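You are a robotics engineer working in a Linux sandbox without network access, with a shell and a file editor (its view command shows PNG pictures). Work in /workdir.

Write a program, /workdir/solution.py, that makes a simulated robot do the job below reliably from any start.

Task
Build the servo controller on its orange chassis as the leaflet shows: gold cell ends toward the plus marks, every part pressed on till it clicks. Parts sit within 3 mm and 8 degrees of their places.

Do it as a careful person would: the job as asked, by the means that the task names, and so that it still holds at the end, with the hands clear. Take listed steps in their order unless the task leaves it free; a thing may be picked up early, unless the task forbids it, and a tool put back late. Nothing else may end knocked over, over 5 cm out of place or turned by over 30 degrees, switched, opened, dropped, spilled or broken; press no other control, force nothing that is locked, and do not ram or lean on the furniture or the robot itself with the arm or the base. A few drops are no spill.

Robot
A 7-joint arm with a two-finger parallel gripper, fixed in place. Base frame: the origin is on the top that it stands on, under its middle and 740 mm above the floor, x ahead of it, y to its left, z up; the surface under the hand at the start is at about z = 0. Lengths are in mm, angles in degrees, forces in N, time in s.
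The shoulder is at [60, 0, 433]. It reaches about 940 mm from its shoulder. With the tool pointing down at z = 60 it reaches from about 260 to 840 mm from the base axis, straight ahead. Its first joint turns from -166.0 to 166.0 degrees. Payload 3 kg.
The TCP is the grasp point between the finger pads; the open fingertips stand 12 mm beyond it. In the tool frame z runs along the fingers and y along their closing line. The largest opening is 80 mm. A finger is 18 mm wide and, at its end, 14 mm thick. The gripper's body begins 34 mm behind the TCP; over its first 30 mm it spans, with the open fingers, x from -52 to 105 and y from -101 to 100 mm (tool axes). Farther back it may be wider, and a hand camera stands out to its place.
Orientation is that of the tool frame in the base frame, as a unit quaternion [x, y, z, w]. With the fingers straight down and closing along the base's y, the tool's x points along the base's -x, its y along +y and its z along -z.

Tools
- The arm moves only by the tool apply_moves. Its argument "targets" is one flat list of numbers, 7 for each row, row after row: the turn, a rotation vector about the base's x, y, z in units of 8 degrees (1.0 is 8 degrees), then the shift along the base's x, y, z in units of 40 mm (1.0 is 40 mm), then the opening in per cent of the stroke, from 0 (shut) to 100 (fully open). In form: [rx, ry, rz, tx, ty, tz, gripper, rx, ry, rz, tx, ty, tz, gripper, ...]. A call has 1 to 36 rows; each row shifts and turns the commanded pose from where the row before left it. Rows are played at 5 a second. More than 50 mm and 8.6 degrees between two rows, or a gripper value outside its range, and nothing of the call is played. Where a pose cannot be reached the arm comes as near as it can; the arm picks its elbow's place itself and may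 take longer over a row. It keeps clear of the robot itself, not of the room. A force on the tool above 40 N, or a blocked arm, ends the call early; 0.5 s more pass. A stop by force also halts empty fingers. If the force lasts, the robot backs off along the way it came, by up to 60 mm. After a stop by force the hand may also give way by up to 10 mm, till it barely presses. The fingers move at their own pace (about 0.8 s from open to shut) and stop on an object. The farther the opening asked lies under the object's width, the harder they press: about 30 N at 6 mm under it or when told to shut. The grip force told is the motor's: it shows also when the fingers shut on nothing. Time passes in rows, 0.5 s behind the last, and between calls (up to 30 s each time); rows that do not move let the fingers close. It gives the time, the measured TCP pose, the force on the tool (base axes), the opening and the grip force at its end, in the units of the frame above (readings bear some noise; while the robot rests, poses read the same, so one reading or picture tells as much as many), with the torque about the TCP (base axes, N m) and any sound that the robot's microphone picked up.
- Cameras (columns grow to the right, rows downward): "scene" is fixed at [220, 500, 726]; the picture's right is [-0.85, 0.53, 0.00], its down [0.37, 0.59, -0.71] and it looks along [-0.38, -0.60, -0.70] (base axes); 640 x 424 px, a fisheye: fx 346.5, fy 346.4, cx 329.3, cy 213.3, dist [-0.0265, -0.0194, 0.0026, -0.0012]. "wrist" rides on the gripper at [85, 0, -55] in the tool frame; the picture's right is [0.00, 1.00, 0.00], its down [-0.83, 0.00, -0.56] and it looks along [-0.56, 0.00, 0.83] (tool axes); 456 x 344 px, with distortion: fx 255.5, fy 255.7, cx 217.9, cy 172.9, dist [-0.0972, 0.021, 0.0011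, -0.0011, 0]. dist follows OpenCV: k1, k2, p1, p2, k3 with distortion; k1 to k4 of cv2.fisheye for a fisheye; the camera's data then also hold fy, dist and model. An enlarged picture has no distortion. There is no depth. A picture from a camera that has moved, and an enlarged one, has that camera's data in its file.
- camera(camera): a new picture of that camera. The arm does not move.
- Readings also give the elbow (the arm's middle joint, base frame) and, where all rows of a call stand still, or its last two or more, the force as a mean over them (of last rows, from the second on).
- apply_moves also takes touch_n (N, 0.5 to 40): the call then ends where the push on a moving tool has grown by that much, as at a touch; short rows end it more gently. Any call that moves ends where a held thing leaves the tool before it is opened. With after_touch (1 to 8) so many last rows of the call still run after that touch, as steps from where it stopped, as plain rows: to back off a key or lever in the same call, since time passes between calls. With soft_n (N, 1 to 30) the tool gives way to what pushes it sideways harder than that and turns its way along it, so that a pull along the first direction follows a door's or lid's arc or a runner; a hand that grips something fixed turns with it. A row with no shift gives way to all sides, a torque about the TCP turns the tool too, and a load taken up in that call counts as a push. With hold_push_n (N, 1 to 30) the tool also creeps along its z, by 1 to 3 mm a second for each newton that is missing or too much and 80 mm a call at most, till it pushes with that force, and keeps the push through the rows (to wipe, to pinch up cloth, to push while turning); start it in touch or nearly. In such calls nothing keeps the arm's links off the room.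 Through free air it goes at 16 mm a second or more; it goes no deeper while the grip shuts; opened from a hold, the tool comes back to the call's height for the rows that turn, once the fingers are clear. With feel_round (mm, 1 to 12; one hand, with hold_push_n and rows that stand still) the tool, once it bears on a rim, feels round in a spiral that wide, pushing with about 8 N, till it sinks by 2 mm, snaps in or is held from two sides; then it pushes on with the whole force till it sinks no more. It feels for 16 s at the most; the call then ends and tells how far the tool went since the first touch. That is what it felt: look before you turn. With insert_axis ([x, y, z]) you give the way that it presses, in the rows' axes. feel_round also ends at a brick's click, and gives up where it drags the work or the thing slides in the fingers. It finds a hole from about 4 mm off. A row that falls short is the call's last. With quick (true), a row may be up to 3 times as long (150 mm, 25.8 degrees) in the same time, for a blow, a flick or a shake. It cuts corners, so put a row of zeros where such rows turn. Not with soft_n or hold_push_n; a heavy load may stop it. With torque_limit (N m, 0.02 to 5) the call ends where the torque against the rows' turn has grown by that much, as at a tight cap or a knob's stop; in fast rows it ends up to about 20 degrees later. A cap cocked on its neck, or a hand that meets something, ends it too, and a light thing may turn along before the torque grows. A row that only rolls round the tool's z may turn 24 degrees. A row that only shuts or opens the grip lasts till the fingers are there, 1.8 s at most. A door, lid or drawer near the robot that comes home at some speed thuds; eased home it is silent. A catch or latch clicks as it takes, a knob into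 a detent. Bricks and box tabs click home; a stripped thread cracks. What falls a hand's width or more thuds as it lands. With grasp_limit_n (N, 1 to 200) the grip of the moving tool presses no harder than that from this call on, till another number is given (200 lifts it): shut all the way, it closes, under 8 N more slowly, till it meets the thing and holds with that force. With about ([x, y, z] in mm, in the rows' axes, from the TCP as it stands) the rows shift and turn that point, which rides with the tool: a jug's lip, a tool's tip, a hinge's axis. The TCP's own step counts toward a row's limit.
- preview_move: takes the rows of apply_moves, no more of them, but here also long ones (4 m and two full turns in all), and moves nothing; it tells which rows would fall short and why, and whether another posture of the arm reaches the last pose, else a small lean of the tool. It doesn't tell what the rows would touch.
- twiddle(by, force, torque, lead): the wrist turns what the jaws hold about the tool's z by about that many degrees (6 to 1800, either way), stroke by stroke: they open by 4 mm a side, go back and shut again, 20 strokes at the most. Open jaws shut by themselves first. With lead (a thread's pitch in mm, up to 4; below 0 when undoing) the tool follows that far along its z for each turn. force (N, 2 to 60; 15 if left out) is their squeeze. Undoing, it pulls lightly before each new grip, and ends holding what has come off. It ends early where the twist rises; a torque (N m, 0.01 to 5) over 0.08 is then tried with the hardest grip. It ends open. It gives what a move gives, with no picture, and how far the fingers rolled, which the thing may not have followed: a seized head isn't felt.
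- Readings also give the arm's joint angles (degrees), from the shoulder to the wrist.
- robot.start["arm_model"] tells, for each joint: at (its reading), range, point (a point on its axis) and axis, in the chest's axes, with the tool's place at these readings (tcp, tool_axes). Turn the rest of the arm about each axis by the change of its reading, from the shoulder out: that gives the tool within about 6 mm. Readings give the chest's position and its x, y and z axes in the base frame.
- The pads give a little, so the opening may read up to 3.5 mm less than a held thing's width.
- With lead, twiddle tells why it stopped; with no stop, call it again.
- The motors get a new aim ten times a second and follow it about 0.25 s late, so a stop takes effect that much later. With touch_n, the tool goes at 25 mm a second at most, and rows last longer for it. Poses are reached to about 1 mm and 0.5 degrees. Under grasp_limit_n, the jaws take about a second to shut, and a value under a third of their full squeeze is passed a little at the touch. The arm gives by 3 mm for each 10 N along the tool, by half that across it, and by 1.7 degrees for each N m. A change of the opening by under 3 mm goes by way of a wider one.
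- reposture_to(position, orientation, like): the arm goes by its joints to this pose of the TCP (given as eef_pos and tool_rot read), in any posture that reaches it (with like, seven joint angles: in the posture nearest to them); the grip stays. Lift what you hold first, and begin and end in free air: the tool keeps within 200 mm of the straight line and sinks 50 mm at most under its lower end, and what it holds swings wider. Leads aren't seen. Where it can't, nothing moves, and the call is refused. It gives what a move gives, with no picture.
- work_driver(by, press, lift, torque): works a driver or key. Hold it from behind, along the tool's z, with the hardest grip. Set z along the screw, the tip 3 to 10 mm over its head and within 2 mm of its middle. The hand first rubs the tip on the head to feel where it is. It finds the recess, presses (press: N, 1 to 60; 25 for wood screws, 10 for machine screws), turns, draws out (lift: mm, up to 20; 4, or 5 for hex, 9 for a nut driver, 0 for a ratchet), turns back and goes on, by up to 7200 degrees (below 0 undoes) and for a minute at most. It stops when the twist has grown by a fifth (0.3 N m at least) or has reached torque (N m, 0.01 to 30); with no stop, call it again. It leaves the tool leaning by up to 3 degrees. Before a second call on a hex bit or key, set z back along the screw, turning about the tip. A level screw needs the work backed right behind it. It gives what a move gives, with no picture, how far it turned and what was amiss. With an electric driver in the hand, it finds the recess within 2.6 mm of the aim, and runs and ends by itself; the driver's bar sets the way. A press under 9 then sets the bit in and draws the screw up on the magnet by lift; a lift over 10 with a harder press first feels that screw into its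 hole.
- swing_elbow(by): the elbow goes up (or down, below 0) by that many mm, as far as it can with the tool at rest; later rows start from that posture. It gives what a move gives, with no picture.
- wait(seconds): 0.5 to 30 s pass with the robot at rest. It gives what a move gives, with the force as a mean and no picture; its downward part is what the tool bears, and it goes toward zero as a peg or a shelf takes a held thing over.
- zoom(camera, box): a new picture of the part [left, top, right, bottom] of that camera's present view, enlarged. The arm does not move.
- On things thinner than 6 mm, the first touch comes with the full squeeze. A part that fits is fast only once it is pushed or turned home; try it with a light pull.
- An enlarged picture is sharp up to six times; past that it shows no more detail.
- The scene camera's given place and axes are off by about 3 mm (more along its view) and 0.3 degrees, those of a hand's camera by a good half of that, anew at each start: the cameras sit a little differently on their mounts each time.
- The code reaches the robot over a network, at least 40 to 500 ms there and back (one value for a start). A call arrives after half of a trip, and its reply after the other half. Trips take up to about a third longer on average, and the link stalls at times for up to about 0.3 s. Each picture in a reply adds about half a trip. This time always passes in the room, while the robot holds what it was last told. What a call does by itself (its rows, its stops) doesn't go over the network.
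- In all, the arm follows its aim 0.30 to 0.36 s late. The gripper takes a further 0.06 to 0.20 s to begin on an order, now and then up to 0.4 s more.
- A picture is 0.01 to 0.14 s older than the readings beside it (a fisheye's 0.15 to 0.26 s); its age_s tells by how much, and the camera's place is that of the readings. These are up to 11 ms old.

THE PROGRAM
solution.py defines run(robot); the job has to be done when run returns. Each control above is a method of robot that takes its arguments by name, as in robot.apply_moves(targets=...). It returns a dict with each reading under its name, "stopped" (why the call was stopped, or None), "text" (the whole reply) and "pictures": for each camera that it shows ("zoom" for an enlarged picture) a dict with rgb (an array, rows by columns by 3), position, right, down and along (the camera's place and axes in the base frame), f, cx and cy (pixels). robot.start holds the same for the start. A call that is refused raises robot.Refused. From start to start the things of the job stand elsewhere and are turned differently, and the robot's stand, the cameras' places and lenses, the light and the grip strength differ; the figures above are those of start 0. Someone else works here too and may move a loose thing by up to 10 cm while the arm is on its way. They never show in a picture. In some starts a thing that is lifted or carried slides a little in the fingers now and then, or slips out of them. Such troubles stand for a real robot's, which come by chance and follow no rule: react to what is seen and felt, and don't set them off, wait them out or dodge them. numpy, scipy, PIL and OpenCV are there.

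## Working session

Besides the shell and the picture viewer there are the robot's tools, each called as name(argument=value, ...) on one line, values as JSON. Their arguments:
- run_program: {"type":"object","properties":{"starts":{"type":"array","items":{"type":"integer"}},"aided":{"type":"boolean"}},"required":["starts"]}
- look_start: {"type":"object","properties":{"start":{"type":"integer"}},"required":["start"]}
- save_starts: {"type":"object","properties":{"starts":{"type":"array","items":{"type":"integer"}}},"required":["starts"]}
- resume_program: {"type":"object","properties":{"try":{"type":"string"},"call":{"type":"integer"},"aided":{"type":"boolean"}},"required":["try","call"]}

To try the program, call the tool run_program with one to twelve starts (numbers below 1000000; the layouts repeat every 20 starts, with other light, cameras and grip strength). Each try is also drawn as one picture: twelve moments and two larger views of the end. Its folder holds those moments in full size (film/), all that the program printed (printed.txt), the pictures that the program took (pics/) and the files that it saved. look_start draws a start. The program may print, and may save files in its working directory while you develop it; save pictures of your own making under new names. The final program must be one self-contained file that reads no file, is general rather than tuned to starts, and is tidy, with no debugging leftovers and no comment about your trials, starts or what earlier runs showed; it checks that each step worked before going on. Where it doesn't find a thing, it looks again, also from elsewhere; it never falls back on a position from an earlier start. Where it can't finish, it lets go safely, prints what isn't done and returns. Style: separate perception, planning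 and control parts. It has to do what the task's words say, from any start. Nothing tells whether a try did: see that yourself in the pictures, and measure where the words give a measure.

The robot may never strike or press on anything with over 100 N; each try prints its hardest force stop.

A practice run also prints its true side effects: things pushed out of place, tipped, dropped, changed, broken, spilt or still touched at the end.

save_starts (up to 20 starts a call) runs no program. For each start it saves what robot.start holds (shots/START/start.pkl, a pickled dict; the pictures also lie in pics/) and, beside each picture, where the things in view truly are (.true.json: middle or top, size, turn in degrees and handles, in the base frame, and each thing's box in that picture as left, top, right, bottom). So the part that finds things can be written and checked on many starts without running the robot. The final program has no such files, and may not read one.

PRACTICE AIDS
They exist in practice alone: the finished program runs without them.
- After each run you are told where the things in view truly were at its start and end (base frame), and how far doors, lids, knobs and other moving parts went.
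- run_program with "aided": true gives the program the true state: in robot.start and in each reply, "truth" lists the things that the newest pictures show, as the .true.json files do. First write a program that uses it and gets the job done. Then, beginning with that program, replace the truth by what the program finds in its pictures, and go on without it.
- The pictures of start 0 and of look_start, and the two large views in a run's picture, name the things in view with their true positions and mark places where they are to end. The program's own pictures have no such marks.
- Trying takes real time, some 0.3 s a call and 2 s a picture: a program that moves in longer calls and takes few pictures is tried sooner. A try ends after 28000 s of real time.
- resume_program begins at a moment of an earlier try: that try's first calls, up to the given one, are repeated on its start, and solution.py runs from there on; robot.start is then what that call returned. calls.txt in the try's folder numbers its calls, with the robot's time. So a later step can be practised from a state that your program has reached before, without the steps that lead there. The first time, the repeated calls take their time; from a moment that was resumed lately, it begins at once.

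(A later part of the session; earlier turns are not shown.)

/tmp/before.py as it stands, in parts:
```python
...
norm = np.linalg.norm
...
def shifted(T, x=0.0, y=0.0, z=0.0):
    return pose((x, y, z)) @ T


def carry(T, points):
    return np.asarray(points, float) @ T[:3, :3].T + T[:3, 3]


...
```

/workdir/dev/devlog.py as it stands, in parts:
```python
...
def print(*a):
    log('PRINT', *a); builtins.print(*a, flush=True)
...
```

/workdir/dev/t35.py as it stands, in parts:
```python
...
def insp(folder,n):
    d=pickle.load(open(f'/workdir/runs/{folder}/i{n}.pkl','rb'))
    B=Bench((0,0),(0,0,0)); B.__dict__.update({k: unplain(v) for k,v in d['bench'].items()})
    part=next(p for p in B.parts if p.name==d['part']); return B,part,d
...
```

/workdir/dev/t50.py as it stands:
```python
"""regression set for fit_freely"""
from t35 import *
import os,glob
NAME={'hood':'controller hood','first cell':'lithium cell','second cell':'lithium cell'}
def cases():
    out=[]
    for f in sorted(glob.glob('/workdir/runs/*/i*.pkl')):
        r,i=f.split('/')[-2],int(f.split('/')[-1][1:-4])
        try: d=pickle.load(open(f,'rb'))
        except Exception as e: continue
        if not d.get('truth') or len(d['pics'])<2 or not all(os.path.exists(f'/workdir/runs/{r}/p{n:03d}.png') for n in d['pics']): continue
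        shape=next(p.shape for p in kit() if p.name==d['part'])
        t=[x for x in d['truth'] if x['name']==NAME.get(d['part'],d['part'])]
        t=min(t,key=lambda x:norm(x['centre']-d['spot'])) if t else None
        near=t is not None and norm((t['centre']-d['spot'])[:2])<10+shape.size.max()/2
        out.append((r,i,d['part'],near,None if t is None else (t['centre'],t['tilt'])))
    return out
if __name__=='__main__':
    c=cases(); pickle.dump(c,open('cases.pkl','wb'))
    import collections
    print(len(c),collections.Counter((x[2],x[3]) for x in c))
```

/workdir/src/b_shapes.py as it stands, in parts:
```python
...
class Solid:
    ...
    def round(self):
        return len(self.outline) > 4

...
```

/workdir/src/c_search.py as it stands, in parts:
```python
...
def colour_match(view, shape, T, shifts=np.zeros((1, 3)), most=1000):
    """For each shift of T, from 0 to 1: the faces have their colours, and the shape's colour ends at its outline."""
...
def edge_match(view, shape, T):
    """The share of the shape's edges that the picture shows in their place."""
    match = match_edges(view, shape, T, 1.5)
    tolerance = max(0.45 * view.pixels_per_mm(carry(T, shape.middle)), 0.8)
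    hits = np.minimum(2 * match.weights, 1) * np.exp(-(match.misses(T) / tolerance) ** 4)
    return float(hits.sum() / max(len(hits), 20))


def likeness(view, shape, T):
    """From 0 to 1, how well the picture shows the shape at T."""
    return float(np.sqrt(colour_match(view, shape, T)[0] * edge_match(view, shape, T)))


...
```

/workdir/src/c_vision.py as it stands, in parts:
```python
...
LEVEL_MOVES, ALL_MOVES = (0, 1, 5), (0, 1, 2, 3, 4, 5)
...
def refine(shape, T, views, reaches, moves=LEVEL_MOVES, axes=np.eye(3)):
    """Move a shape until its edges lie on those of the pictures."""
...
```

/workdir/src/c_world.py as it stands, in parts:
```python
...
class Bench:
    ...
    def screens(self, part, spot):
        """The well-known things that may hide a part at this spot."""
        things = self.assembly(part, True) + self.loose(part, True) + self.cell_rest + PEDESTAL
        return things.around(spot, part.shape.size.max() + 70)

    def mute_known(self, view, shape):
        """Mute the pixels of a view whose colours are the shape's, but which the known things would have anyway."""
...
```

```bash
cd /workdir/dev; export OMP_NUM_THREADS=1; export PYTHONPATH=.:$PYTHONPATH; sed -n 75,79p ../src/c_search.py; cat > t62.py <<'E'
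from t50 import *
import collections
# likeness of each part at its seat: when it is there, and when it is not
rows = []
for f in sorted(glob.glob('/workdir/runs/0[3-6]*/i*.pkl')):
    r, i = f.split('/')[-2], int(f.split('/')[-1][1:-4])
    try: B, part, d = insp(r, i)
    except Exception as e: continue
    if len(d['pics']) < 3 or not d.get('truth'): continue
    seat = B.chassis @ part.seat
    if norm((carry(seat, part.shape.middle) - d['spot'])[:2]) > 20: continue
    try: views = [pv(r, n) for n in d['pics']][::-1]
    except Exception: continue
    t = [x for x in d['truth'] if x['name'] == NAME.get(d['part'], d['part'])]
    off = min([(x['centre'] - carry(seat, part.shape.middle)) for x in t], key=norm) if t else np.full(3, 999)
    for v in views: v.screens = B.screens(part, d['spot']); B.mute_known(v, part.shape)
    T = refine(part.shape, shifted(seat, z=1.5), views, (3, 2, 1.5, 1, 0.6), ALL_MOVES)
    print(r, i, part.name, off.round(), 'like', [round(likeness(v, part.shape, T), 2) for v in views], 'col', [round(float(colour_match(v, part.shape, T)[0]), 2) for v in views], 'edge', [round(edge_match(v, part.shape, T), 2) for v in views])
E
python t62.py
```

```text
def likeness(view, shape, T):
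    """From 0 to 1, how well the picture shows the shape at T."""
    return float(np.sqrt(colour_match(view, shape, T)[0] * edge_match(view, shape, T)))


039_start52 100 display module [ 1. 12.  6.] like [0.42, 0.58, 0.41, 0.37] col [0.47, 0.55, 0.39, 0.63] edge [0.37, 0.6, 0.43, 0.22]
039_start52 1180 knob [1. 0. 2.] like [0.78, 0.94, 0.83, 0.77] col [0.68, 0.98, 0.79, 0.61] edge [0.9, 0.91, 0.87, 0.97]
039_start52 1216 knob [1. 0. 2.] like [0.83, 0.86, 0.79, 0.85] col [0.82, 0.92, 0.71, 0.82] edge [0.84, 0.82, 0.89, 0.89]
039_start52 600 driver module [-388. -291.  -32.] like [0.27, 0.36, 0.31, 0.44] col [0.17, 0.26, 0.19, 0.44] edge [0.42, 0.5, 0.51, 0.43]
039_start52 609 driver module [-388. -291.  -32.] like [0.3, 0.34, 0.35, 0.17] col [0.2, 0.19, 0.29, 0.07] edge [0.44, 0.59, 0.42, 0.45]
039_start52 744 driver module [-388. -291.  -32.] like [0.13, 0.16, 0.37, 0.45] col [0.04, 0.04, 0.27, 0.51] edge [0.45, 0.64, 0.51, 0.4]
039_start52 753 driver module [-388. -291.  -32.] like [0.24, 0.34, 0.33, 0.13] col [0.17, 0.2, 0.23, 0.04] edge [0.36, 0.6, 0.48, 0.41]
040_start56 164 fuse [-0.  4.  3.] like [0.59, 0.43, 0.28, 0.47] col [0.68, 0.4, 0.33, 0.53] edge [0.5, 0.47, 0.23, 0.43]
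043_start75 114 driver module [ 41.  86. -14.] like [0.45, 0.48, 0.41, 0.35] col [0.53, 0.45, 0.45, 0.28] edge [0.39, 0.5, 0.37, 0.45]
043_start75 273 driver module [ 41.  86. -14.] like [0.47, 0.35, 0.36, 0.28] col [0.53, 0.23, 0.29, 0.17] edge [0.41, 0.52, 0.46, 0.46]
043_start75 436 driver module [ 41.  86. -14.] like [0.5, 0.52, 0.52, 0.16] col [0.6, 0.47, 0.59, 0.07] edge [0.41, 0.58, 0.45, 0.36]
043_start75 538 driver module [ 41.  86. -14.] like [0.49, 0.45, 0.42, 0.27] col [0.4, 0.51, 0.4, 0.19] edge [0.6, 0.4, 0.44, 0.39]
043_start75 687 driver module [ 41.  86. -14.] like [0.33, 0.57, 0.34, 0.46] col [0.29, 0.61, 0.35, 0.49] edge [0.37, 0.52, 0.33, 0.43]
043_start75 723 driver module [ 41.  86. -14.] like [0.43, 0.49, 0.31, 0.34] col [0.42, 0.46, 0.26, 0.27] edge [0.45, 0.52, 0.37, 0.43]
043_start75 930 driver module [ 41.  86. -14.] like [0.41, 0.43, 0.35, 0.45] col [0.47, 0.32, 0.3, 0.39] edge [0.35, 0.57, 0.41, 0.53]
044_start88 247 first cell [ -50. -344.  -28.] like [0.0, 0.0, 0.0, 0.15] col [0.0, 0.0, 0.0, 0.1] edge [0.28, 0.32, 0.45, 0.24]
044_start88 294 first cell [ -50. -344.  -28.] like [0.12, 0.0, 0.0, 0.0] col [0.05, 0.0, 0.0, 0.0] edge [0.28, 0.42, 0.26, 0.34]
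044_start88 349 first cell [ -50. -344.  -28.] like [0.0, 0.11, 0.08, 0.0] col [0.0, 0.04, 0.02, 0.0] edge [0.27, 0.32, 0.38, 0.29]
044_start88 404 first cell [ -50. -344.  -28.] like [0.12, 0.07, 0.09, 0.0] col [0.04, 0.03, 0.02, 0.0] edge [0.3, 0.21, 0.32, 0.37]
044_start88 444 first cell [ -50. -344.  -28.] like [0.0, 0.0, 0.0, 0.13] col [0.0, 0.0, 0.0, 0.06] edge [0.27, 0.4, 0.38, 0.3]
044_start88 488 first cell [ -50. -344.  -28.] like [0.0, 0.0, 0.0, 0.17] col [0.0, 0.0, 0.0, 0.1] edge [0.42, 0.46, 0.25, 0.3]
044_start88 583 first cell [ -50. -344.  -28.] like [0.0, 0.0, 0.0, 0.0] col [0.0, 0.0, 0.0, 0.0] edge [0.32, 0.42, 0.38, 0.32]
044_start88 630 first cell [ -50. -344.  -28.] like [0.0, 0.0, 0.0, 0.08] col [0.0, 0.0, 0.0, 0.02] edge [0.35, 0.5, 0.49, 0.3]
044_start88 679 first cell [ -50. -344.  -28.] like [0.0, 0.0, 0.0, 0.0] col [0.0, 0.0, 0.0, 0.0] edge [0.37, 0.27, 0.15, 0.39]
044_start88 718 first cell [ -50. -344.  -28.] like [0.0, 0.0, 0.0, 0.0] col [0.0, 0.0, 0.0, 0.0] edge [0.41, 0.32, 0.41, 0.2]
044_start88 757 first cell [ -50. -344.  -28.] like [0.0, 0.09, 0.0, 0.0] col [0.0, 0.03, 0.0, 0.0] edge [0.45, 0.28, 0.3, 0.27]
044_start88 807 first cell [ -50. -344.  -28.] like [0.12, 0.0, 0.06, 0.14] col [0.03, 0.0, 0.01, 0.06] edge [0.43, 0.27, 0.32, 0.31]
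044_start88 854 first cell [ -50. -344.  -28.] like [0.11, 0.0, 0.0, 0.0] col [0.05, 0.0, 0.0, 0.0] edge [0.26, 0.35, 0.4, 0.25]
044_start88 899 first cell [ -50. -344.  -28.] like [0.0, 0.0, 0.0, 0.0] col [0.0, 0.0, 0.0, 0.0] edge [0.34, 0.32, 0.4, 0.37]
044_start88 962 first cell [ -50. -344.  -28.] like [0.0, 0.0, 0.0, 0.0] col [0.0, 0.0, 0.0, 0.0] edge [0.27, 0.22, 0.4, 0.32]
061_start114 75 main board [ 3. 11.  7.] like [0.37, 0.35, 0.34, 0.35] col [0.43, 0.36, 0.33, 0.38] edge [0.32, 0.34, 0.35, 0.33]
061_start118 109 driver module [ 67. 277. -32.] like [0.2, 0.29, 0.08, 0.35] col [0.09, 0.19, 0.02, 0.24] edge [0.42, 0.44, 0.39, 0.5]
061_start122 333 buzzer [-0.  0.  1.] like [0.79, 0.42, 0.24, 0.4] col [0.73, 0.22, 0.08, 0.2] edge [0.86, 0.81, 0.72, 0.8]
```

```bash
cd /workdir; ls; cat build.sh; wc -l src/*; awk 'length>120 {print FILENAME": "FNR": "length}' src/*.py
```

```text
__pycache__
brief.sh
build.sh
dbrief.sh
dev
final_v1.py
m_scene.png
pics
res.sh
runs
shots
solution.py
src
src_bak1
src_bak2
src_bak3
src_bak4
src_bak5
src_bak6
src_bak7
src_bak8
src_bak9
start0
#!/bin/bash
cd /workdir/src
F="a_geometry.py b_shapes.py b_kit.py c_vision.py c_search.py c_world.py d_arm.py e_plan.py f_control.py g_job.py"
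if [ "$1" = final ]; then cat $F | grep -v '# DEV$' | sed 's/  # FINAL$//' > ../solution.py; else cat $F ../dev/devlog.py $1 | grep -v '# FINAL$' > ../solution.py; fi
python -m py_compile ../solution.py
   161 src/a_geometry.py
    97 src/b_kit.py
   134 src/b_shapes.py
   251 src/c_search.py
   212 src/c_vision.py
   146 src/c_world.py
   188 src/d_arm.py
   335 src/e_plan.py
   131 src/f_control.py
   450 src/g_job.py
  2105 total
src/b_shapes.py: 48: 134
src/f_control.py: 31: 154
src/f_control.py: 51: 183
src/f_control.py: 72: 142
src/g_job.py: 71: 239
src/g_job.py: 100: 145
src/g_job.py: 109: 443
src/g_job.py: 147: 129
src/g_job.py: 151: 175
src/g_job.py: 260: 131
src/g_job.py: 294: 292
src/g_job.py: 331: 125
```

```bash
cd /workdir/src; cat a_geometry.py b_shapes.py b_kit.py
```

```text
"""Builds the servo controller on its orange chassis.

Perception matches models of the kit to pictures of the hand's camera. Planning finds grips, postures and clear ways.
Control takes each part in the leaflet's order, feels it into its seat, and presses it on till it is heard to click.
"""
import itertools
import re
from dataclasses import dataclass, field

import cv2
import numpy as np
from scipy.ndimage import map_coordinates
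from scipy.sparse.csgraph import dijkstra
from scipy.spatial.transform import Rotation

inv = np.linalg.inv
norm = np.linalg.norm
UP = np.array([0.0, 0.0, 1.0])
CHANCE = np.random.default_rng(0)
CUBE = np.array(list(itertools.product((1, -1), repeat=3)))


class Trouble(Exception):
    """A step did not work; the text says why."""


# ======================================================================================
# Geometry. Lengths are in mm, angles in degrees, poses are 4 x 4 matrices.
# ======================================================================================

def pose(p=(0, 0, 0), yaw=0.0, pitch=0.0, roll=0.0):
    """A pose, or as many as the arguments hold."""
    angles = np.stack(np.broadcast_arrays(yaw, pitch, roll), -1)
    T = np.zeros((*np.broadcast_shapes(np.shape(p)[:-1], angles.shape[:-1]), 4, 4))
    T[..., :3, :3] = Rotation.from_euler('ZYX', angles, degrees=True).as_matrix()
    T[..., :3, 3], T[..., 3, 3] = p, 1
    return T


def twist(step):
    """The pose made of a shift (step[:3]) and a rotation vector (step[3:]), or one for each row of steps."""
    T = pose(step[..., :3])
    T[..., :3, :3] = Rotation.from_rotvec(step[..., 3:], degrees=True).as_matrix()
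    return T


def downward(p, yaw=0.0, pitch=0.0, roll=0.0):
    """A tool pose that points down; at yaw 0 it closes along y, with the camera toward -x."""
    return pose(p, yaw, 180 + pitch, roll)


def shifted(T, x=0.0, y=0.0, z=0.0):
    return pose((x, y, z)) @ T


def carry(T, points):
    return np.asarray(points, float) @ T[:3, :3].T + T[:3, 3]


def heading(T):
    return float(np.degrees(np.arctan2(T[1, 0], T[0, 0])))


def tilt(T):
    return np.degrees(np.arccos(np.clip(T[..., 2, 2], -1, 1)))


def turn_between(A, B):
    """The rotation vector, in base axes, that turns A into B."""
    return Rotation.from_matrix(B[:3, :3] @ A[:3, :3].T).as_rotvec(degrees=True)


def apart(A, B):
    return norm(A[:3, 3] - B[:3, 3])


def unit(v):
    return v / np.maximum(norm(v, axis=-1, keepdims=True), 1e-9)


def dot(a, b):
    return (a * b).sum(-1)


def lattice(count):
    """The whole points up to count from the origin on each axis, the nearest first."""
    return np.array(sorted(itertools.product(range(-count, count + 1), repeat=3), key=lambda p: np.dot(p, p)))


def disc(centre, radius):
    return [(centre[0] + radius * np.cos(a), centre[1] + radius * np.sin(a)) for a in np.radians(np.arange(0, 360, 30))]


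class Boxes:
    """A set of oriented boxes: frames (n, 4, 4) and half sizes (n, 3)."""

    def __init__(self, frames=(), halves=()):
        self.frames = np.array(frames, float).reshape(-1, 4, 4)
        self.halves = np.array(halves, float).reshape(-1, 3)

    @classmethod
    def spanning(cls, *spans):
        """Boxes along the axes, each given as (x0, x1, y0, y1, z0, z1)."""
        spans = np.array(spans, float).reshape(-1, 3, 2)
        return cls([pose(middle) for middle in spans.mean(2)], abs(np.diff(spans))[..., 0] / 2)

    def __add__(self, other):
        return Boxes([*self.frames, *other.frames], [*self.halves, *other.halves])

    def __iter__(self):
        return map(Boxes, self.frames, self.halves)

    def at(self, T):
        return Boxes(T @ self.frames, self.halves)

    def around(self, point, radius):
        near = norm(np.maximum(abs(self.local(point[None])[0]) - self.halves, 0), axis=1) < radius
        return Boxes(self.frames[near], self.halves[near])

    def lowest(self, poses):
        """For each pose of these boxes, the height of their lowest corner."""
        rows = (np.reshape(poses, (-1, 1, 4, 4)) @ self.frames)[:, :, 2]
        return (rows[..., 3] - dot(abs(rows[..., :3]), self.halves)).min(1)

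    def local(self, points):
        """Points (n, 3) in the frame of each box, (n, boxes, 3)."""
        axes = self.frames[:, :3, :3]
        origins = np.einsum('bi,bij->bj', self.frames[:, :3, 3], axes)
        return (points @ axes.transpose(1, 0, 2).reshape(3, -1)).reshape(len(points), len(axes), 3) - origins

    def distance(self, points, cap=150.0):
        """From points (..., 3) to the nearest box, up to the cap."""
        flat = np.reshape(points, (-1, 3))
        middles, spans = self.frames[:, :3, 3], dot(abs(self.frames[:, :3, :3]), self.halves[:, None]) + cap
        near = ((middles - spans < flat.max(0)) & (middles + spans > flat.min(0))).all(1)
        out = np.maximum(abs(Boxes(self.frames[near], self.halves[near]).local(flat)) - self.halves[near], 0)
        return np.sqrt(np.einsum('nbi,nbi->nb', out, out).min(1, initial=cap ** 2)).reshape(np.shape(points)[:-1])

    def hide(self, points, eye, slack=0.0):
        """Whether a box, grown by the slack, lies between each point and the eye."""
        start = self.local(np.reshape(points, (-1, 3)))
        way = self.local(eye[None]) - start + 1e-9
        low, high = ((side * (self.halves + slack) - start) / way for side in (-1, 1))
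        return (np.maximum(low, high).min(-1, initial=1) > np.minimum(low, high).max(-1, initial=0)).any(1)

    def gap(self, poses, other, cap=60.0):
        """For each pose of these boxes, their gap to the other boxes, by separating axes."""
        frames = np.reshape(poses, (-1, 1, 4, 4)) @ self.frames
        offsets = other.frames[:, :3, 3] - frames[:, :, None, :3, 3]
        out = abs(other.local(frames[..., :3, 3].reshape(-1, 3))).reshape(offsets.shape) - other.halves
        n, a, b = np.nonzero(norm(np.maximum(out, 0), axis=-1) < norm(self.halves, axis=1)[:, None] + cap)
        mine, theirs = frames[n, a, :3, :3], other.frames[b, :3, :3]
        rows, other_rows = mine.transpose(0, 2, 1), theirs.transpose(0, 2, 1)
        crossed = np.cross(rows[:, :, None], other_rows[:, None]).reshape(-1, 9, 3)
        axes = np.concatenate([rows, other_rows, unit(crossed)], 1)
        apartness = (abs(dot(axes, offsets[n, a, b, None])) - dot(abs(axes @ mine), self.halves[a, None])
                     - dot(abs(axes @ theirs), other.halves[b, None]))
        apartness[norm(axes, axis=-1) < 0.5] = -1e4
        gaps = np.full(len(frames), float(cap))
        np.minimum.at(gaps, n, apartness.max(1, initial=-1e4))
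        return gaps


# ======================================================================================
# What the kit looks like, and where the leaflet puts each part
# ======================================================================================

WOOD, ORANGE, RED, PURPLE, BLUE, GREEN, LIME, YELLOW, DARK, LIGHT, MUDDY = (1 << bit for bit in range(11))
GREY = DARK | LIGHT


@dataclass
class Solid:
    """A convex prism of one colour. The edges of a detail count only in the last passes of a fit."""
    outline: np.ndarray
    low: float
    high: float
    colour: int
    detail: bool = False
    frame: np.ndarray = field(default_factory=pose)

    @property
    def round(self):
        return len(self.outline) > 4

    def box(self):
        (x0, y0), (x1, y1) = self.outline.min(0), self.outline.max(0)
        return Boxes.spanning((x0, x1, y0, y1, self.low, self.high)).at(self.frame)


def block(x, y, length, width, low, high, colour, detail=False, frame=pose()):
    corners = np.array([(-1, -1), (1, -1), (1, 1), (-1, 1)]) * (length / 2, width / 2) + (x, y)
    return Solid(corners, low, high, colour, detail, frame)


def rod(x, y, diameter, low, high, colour, detail=False, frame=pose()):
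    angles = np.linspace(0, 2 * np.pi, 32, endpoint=False)
    return Solid(np.c_[np.cos(angles), np.sin(angles)] * diameter / 2 + (x, y), low, high, colour, detail, frame)


def socket(x, length, width, low, high, wall=1.2):
    return ([block(x + s * (length - wall) / 2, 0, wall, width, low, high, DARK, True) for s in (1, -1)]
            + [block(x, s * (width - wall) / 2, length - wall, wall, low, high, DARK, True) for s in (1, -1)])


class Shape:
    """Solids, sampled along their edges and over their faces, so that they can be matched to a picture.

    Its origin is on its underside. The colour gives it away; it looks the same after a turn by its period, or after any if that is 0.
    It can be held by its handle, which is a slice of its solids; the pads must then cover some of the core.
    """

    def __init__(self, colour, period, spacing, solids, handle=slice(None)):
        self.colour, self.period, self.solids = colour, period, solids
        self.boxes = sum((solid.box() for solid in solids), Boxes())
        self.palette = np.bitwise_or.reduce([solid.colour for solid in solids if solid.colour > 0]) & ~WOOD
        edges, faces, corners, planes, self.first_planes = [], [], [], [], []
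        for index, solid in enumerate(solids):
            sides = len(solid.outline)
            low, high = (carry(solid.frame, np.c_[solid.outline, [z] * sides]) for z in (solid.low, solid.high))
            up, following = solid.frame[:3, 2], np.roll(np.arange(sides), -1)
            normals = unit(np.cross(low[following] - low, up))
            self.first_planes.append(len(planes))
            planes.extend(np.c_[[*normals, up, -up], [*dot(normals, low), up @ high[0], -up @ low[0]]])
            thin = solid.high - solid.low < 0.3
            for i, j in enumerate(following):
                lines = [(high[i], high[j], normals[i], up, False)]
                if not thin:
                    lines += [(low[i], low[j], normals[i], -up, False),
                              (low[j], high[j], normals[i], normals[j], solid.round)]
                    if not solid.round or i % 4 == 0:
                        faces += [(*p, *normals[i], solid.colour) for p in
                                  self.over(low[i], low[j] - low[i], high[i] - low[i], 1.6 * spacing)]
                for a, b, first, second, smooth in lines:
                    count = max(int(norm(b - a) / spacing), 1)
                    if smooth or not solid.round or i % max(int(spacing / norm(b - a)), 1) == 0:
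                        edges += [(*(a + (b - a) * (k + 0.5) / count), *unit(b - a), *first, *second,
                                   smooth, solid.detail, index) for k in range(count)]
            for rim, normal in ((high, up), (low, -up)):
                a, b, d = rim[0], rim[sides // 4], rim[3 * sides // 4]
                faces += [(*p, *normal, solid.colour) for p in self.over(a, b - a, d - a, 1.6 * spacing)]
            corners.append(np.vstack([low, high]))
        self.edge_table, self.planes = np.array(edges), np.array(planes)
        self.corners = np.vstack([*corners, np.zeros(3)])
        self.face_table = CHANCE.permutation(faces)
        self.colour_share = np.mean(self.face_table[:, 6].astype(int) & colour > 0)
        self.middle = (self.corners.min(0) + self.corners.max(0)) / 2
        self.size = np.ptp(self.corners, axis=0)
        self.bounds = Boxes([pose(self.middle)], [self.size / 2])
        self.handle = np.vstack(corners[handle])
        self.beside_handle = Boxes(*(np.delete(array, handle, 0) for array in (self.boxes.frames, self.boxes.halves)))
        self.handle_middle, half = (self.handle.min(0) + self.handle.max(0)) / 2, np.ptp(self.handle, axis=0) / 2
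        self.axis = solids[0].frame[:3, 2] if solids[0].round else None
        self.core = Boxes([pose(self.handle_middle)], [(half - 2) * (1 if self.axis is None else abs(self.axis))])

    @staticmethod
    def over(corner, first, second, spacing):
        shares = [(np.arange(n) + 0.5) / n for n in (max(round(norm(side) / spacing), 1) for side in (first, second))]
        return [corner + a * first + b * second for a, b in itertools.product(*shares)]

    def unrolled(self, T):
        """T; for a round shape, rolled about its own axis till it is as upright as can be."""
        if self.axis is None or abs(T[2, :3] @ self.axis) > 0.98:
            return T
        rolled = T @ pose(self.middle) @ twist(np.outer(range(360), (0, 0, 0, *self.axis))) @ pose(-self.middle)
        return rolled[(rolled[:, 2, 0] + rolled[:, 2, 2]).argmax()]

    def lowered(self, T):
        """T, moved straight up or down till the shape's lowest point is on the bench."""
        return pose(np.multiply.outer(-(T[..., 2, :3] @ self.corners.T).min(-1) - T[..., 2, 3], UP)) @ T

    def levelled(self, T, most):
        """T, set upright about the shape's middle if it leans by less than most degrees."""
        return pose(carry(T, self.middle), heading(T)) @ pose(-self.middle) if tilt(T) < most else T

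    def unhidden(self, points, eye):
        """Whether no solid lies between each point and the eye."""
        slope = unit(eye - points) @ self.planes[:, :3].T
        at = (self.planes[:, 3] - 0.03 - points @ self.planes[:, :3].T) / np.where(abs(slope) < 1e-9, 1e-9, slope)
        enters = np.maximum.reduceat(np.where(slope < 0, at, 0), self.first_planes, axis=1)
        leaves = np.minimum.reduceat(np.where(slope >= 0, at, 1e4), self.first_planes, axis=1)
        return ~(leaves > np.maximum(enters, 0)).any(1)

    def edges(self, eye, details=True):
        """Rows (point, direction, ...) of the edge samples that an eye in the shape's frame can see."""
        table = self.edge_table
        first, second = (dot(eye - table[:, :3], table[:, k:k + 3]) > 0 for k in (6, 9))
        table = table[np.where(table[:, 12] > 0, first ^ second, first | second) & (details | (table[:, 13] == 0))]
        return table[self.unhidden(table[:, :3], eye)]

    def faces(self, eye):
        """Points on the faces that the eye can see, their colours, and how squarely each is seen."""
        table = self.face_table[dot(unit(eye - self.face_table[:, :3]), self.face_table[:, 3:6]) > 0.15]
        table = table[self.unhidden(table[:, :3], eye)]
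        return table[:, :3], table[:, 6].astype(int), dot(unit(eye - table[:, :3]), table[:, 3:6])


PLATE_TOP, BOARD_TOP, HOOD_TOP, REST_TOP, SOLE, FOOT = 23.0, 9.2, 40.0, 4.0, 0.8, 6.3
BOARD_Y, SHAFT_X = 24.0, 67.0
HOLDER_X, HOLDER_Y, HOLDER_TOP, CELL_BED = 52.0, -32.0, 39.5, 26.5
PLUS_X, PLUS_Y = 26.0, -50.0
SOCKETS = {'display module': (-60, 24, 28.4), 'driver module': (-29, 19, 30.4), 'relay': (-3, 17, 21.2),
           'fuse': (19, 11.6, 21.2), 'terminal block': (41.3, 14.6, 23.8)}
ALONG_X = pose((0, 0, 9), pitch=90)


def holder(x):
    return ([block(x + s * 34.8, HOLDER_Y, 2.4, 20, PLATE_TOP, HOLDER_TOP, DARK, True) for s in (1, -1)]
            + [block(x + s * 22, HOLDER_Y + t * 11.1, 5.5, 2.5, PLATE_TOP, 36.4, DARK, True)
               for s in (1, -1) for t in (1, -1)]
            + [block(x, HOLDER_Y, 67, 12, PLATE_TOP, CELL_BED, DARK)])


CHASSIS = Shape(ORANGE, 360, 5, [
    block(0, -3.6, 240, 155, 0, 18.4, GREY), block(0, 0, 204, 124, 20, PLATE_TOP, ORANGE),
    *holder(-HOLDER_X), *holder(HOLDER_X), rod(0, HOLDER_Y, 17.5, PLATE_TOP, 28.3, DARK | ORANGE, True)])
BOARD = Shape(GREEN, 360, 4, [
    block(0, 0, 159.8, 55.4, SOLE, 8.5, GREY), block(0, 0, 158.7, 54.6, 8.5, BOARD_TOP, GREEN),
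    block(SHAFT_X, 0, 12, 12, BOARD_TOP, 18.4, GREY), rod(SHAFT_X, 0, 6, 18.4, 51, GREY | WOOD | GREEN, True),
    *[wall for x, length, width in SOCKETS.values() for wall in socket(x, length, width, BOARD_TOP, 15)]],
    handle=slice(2))
DISPLAY = Shape(DARK, 180, 2, [
    block(0, 0, 20, 23.7, SOLE, FOOT, DARK), block(0, 0, 25.6, 29.6, FOOT, 8, BLUE | DARK, True),
    block(0, 0, 25, 27.8, 8, 16.6, GREY | WOOD), block(0, 0, 22.3, 24.3, 17.2, 17.3, DARK)])
DRIVER = Shape(RED, 180, 2, [
    block(0, 0, 15, 25.8, SOLE, FOOT, DARK), block(0, 0, 19.7, 32, FOOT, 7.6, RED),
    *[block(0, s * 13.6, 10, 2.6, 7.6, 9.8, DARK, True) for s in (1, -1)],
    block(0, 0, 12.6, 22, 7.6, 20.8, GREY | WOOD)])
RELAY = Shape(BLUE, 180, 1.5, [block(0, 0, 13, 17, SOLE, FOOT, DARK), block(0, 0, 15, 19, FOOT, 21.7, BLUE)])
FUSE = Shape(YELLOW, 180, 1.5, [block(0, 0, 7.2, 17, SOLE, FOOT, DARK), block(0, 0, 9, 19.6, FOOT, 19.7, YELLOW)])
TERMINAL = Shape(LIME, 180, 1.5, [
    block(0, 0, 10.6, 19.6, SOLE, FOOT, DARK), block(0, 0, 12.4, 21.8, FOOT, 19.7, LIME),
    *[rod(0, y, 3.2, 19.9, 20, GREY | GREEN, True) for y in (-7.5, -2.5, 2.5, 7.5)]])
BUZZER = Shape(DARK, 0, 1.5, [
    rod(0, 0, 11.3, SOLE, FOOT, DARK), rod(0, 0, 15.9, FOOT, 18.4, DARK), rod(0, 0, 2.8, 18.7, 18.8, GREY, True)])
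KNOB = Shape(DARK, 0, 1.5, [rod(0, 0, 17.6, 0, 15.9, DARK), rod(0, 0, 13.3, 17, 17.1, LIGHT | WOOD)])
CELL = Shape(PURPLE, 360, 2, [
    rod(0, 0, 18, -31.8, 20.6, PURPLE, frame=ALONG_X), rod(0, 0, 18, 20.6, 31.6, YELLOW | ORANGE, frame=ALONG_X)])
HOOD = Shape(ORANGE, 360, 5, [
    block(0, 0, 204, 124, 0, HOOD_TOP, ORANGE), block(0, -5, 53, 14, HOOD_TOP, 58, ORANGE, True),
    block(-13, 25, 130, 38, HOOD_TOP, 40.1, ~0), block(0, -41.8, 76, 12.6, HOOD_TOP, 40.1, GREY),
    rod(SHAFT_X, BOARD_Y, 9.2, HOOD_TOP, 40.1, ~0, True)], handle=slice(1, 2))
CELL_REST = Shape(GREY, 180, 4, [
    block(0, 0, 56, 84, 0, REST_TOP, GREY | PURPLE),
    *[block(x, y, 6, 2.5, REST_TOP, 13.5, GREY | PURPLE, True) for x in (-22, 22) for y in (-35, -13, 13, 35)]])

# The leaflet's frame lies in the middle of its front edge; the sheet leans back from there.
LEAFLET_WIDTH = 420.0
LEAFLET = Boxes.spanning((-216, 216, -5, 95, 0, 300)).at(pose(roll=-27))


@dataclass(eq=False)
class Part:
    """A part of the kit.

    It is held with the fingertips at its tip, or aside from there along its x axis, closing along its y axis turned by
    across. On its way in it meets less than the drag, in N. It is let go at the drop above its seat and then pressed
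    on at one of its tops. Its place is where it lies now, or None while that is not known.
    """
    name: str
    shape: Shape
    seat: np.ndarray = None
    tip: tuple = None
    width: float = None
    tops: list = None
    drag: float = 2.4
    drop: float = 2.5
    across: float = 0.0
    asides: tuple = (0,)
    place: np.ndarray = None
    last_seen: np.ndarray = None
    fitted: bool = False


def kit():
    """The parts, in the leaflet's order."""
    def module(name, shape, tip, width):
        seat = pose((SOCKETS[name][0], BOARD_Y, PLATE_TOP + 10))
        return Part(name, shape, seat, (0, 0, tip), width, [(0, 0, shape.size[2])])

    def cell(name, x):
        seat = pose((x, HOLDER_Y, CELL_BED + 1.5))
        return Part(name, CELL, seat, (0.6, 0, 8.5), 65, [(0, 0, 18)], drag=7, drop=6.5, across=90)

    return [Part('main board', BOARD, pose((0, BOARD_Y, PLATE_TOP)), (0, 0, 2), 56,
                 [(8, 23, BOARD_TOP), (SHAFT_X, 0, 51)], drag=5, asides=(0, 14, -14, 45, -45, 54, -54)),
            module('display module', DISPLAY, 9, 28), module('driver module', DRIVER, 11, 22),
            module('relay', RELAY, 8, 19), module('fuse', FUSE, 8, 20), module('terminal block', TERMINAL, 8, 22),
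            Part('buzzer', BUZZER, pose((0, HOLDER_Y, PLATE_TOP)), (0, 0, 7.1), 16, [(0, 0, 18.8)], drag=5, drop=4.7),
            cell('first cell', -HOLDER_X), cell('second cell', HOLDER_X),
            Part('hood', HOOD, pose((0, 0, PLATE_TOP)), (0, -5, 42.5), 14, [(0, -5, 58)], drag=5),
            Part('knob', KNOB, pose((SHAFT_X, BOARD_Y, 65)), (0, 0, 4), 18, [(0, 0, 17.1)], drop=6.5)]
```

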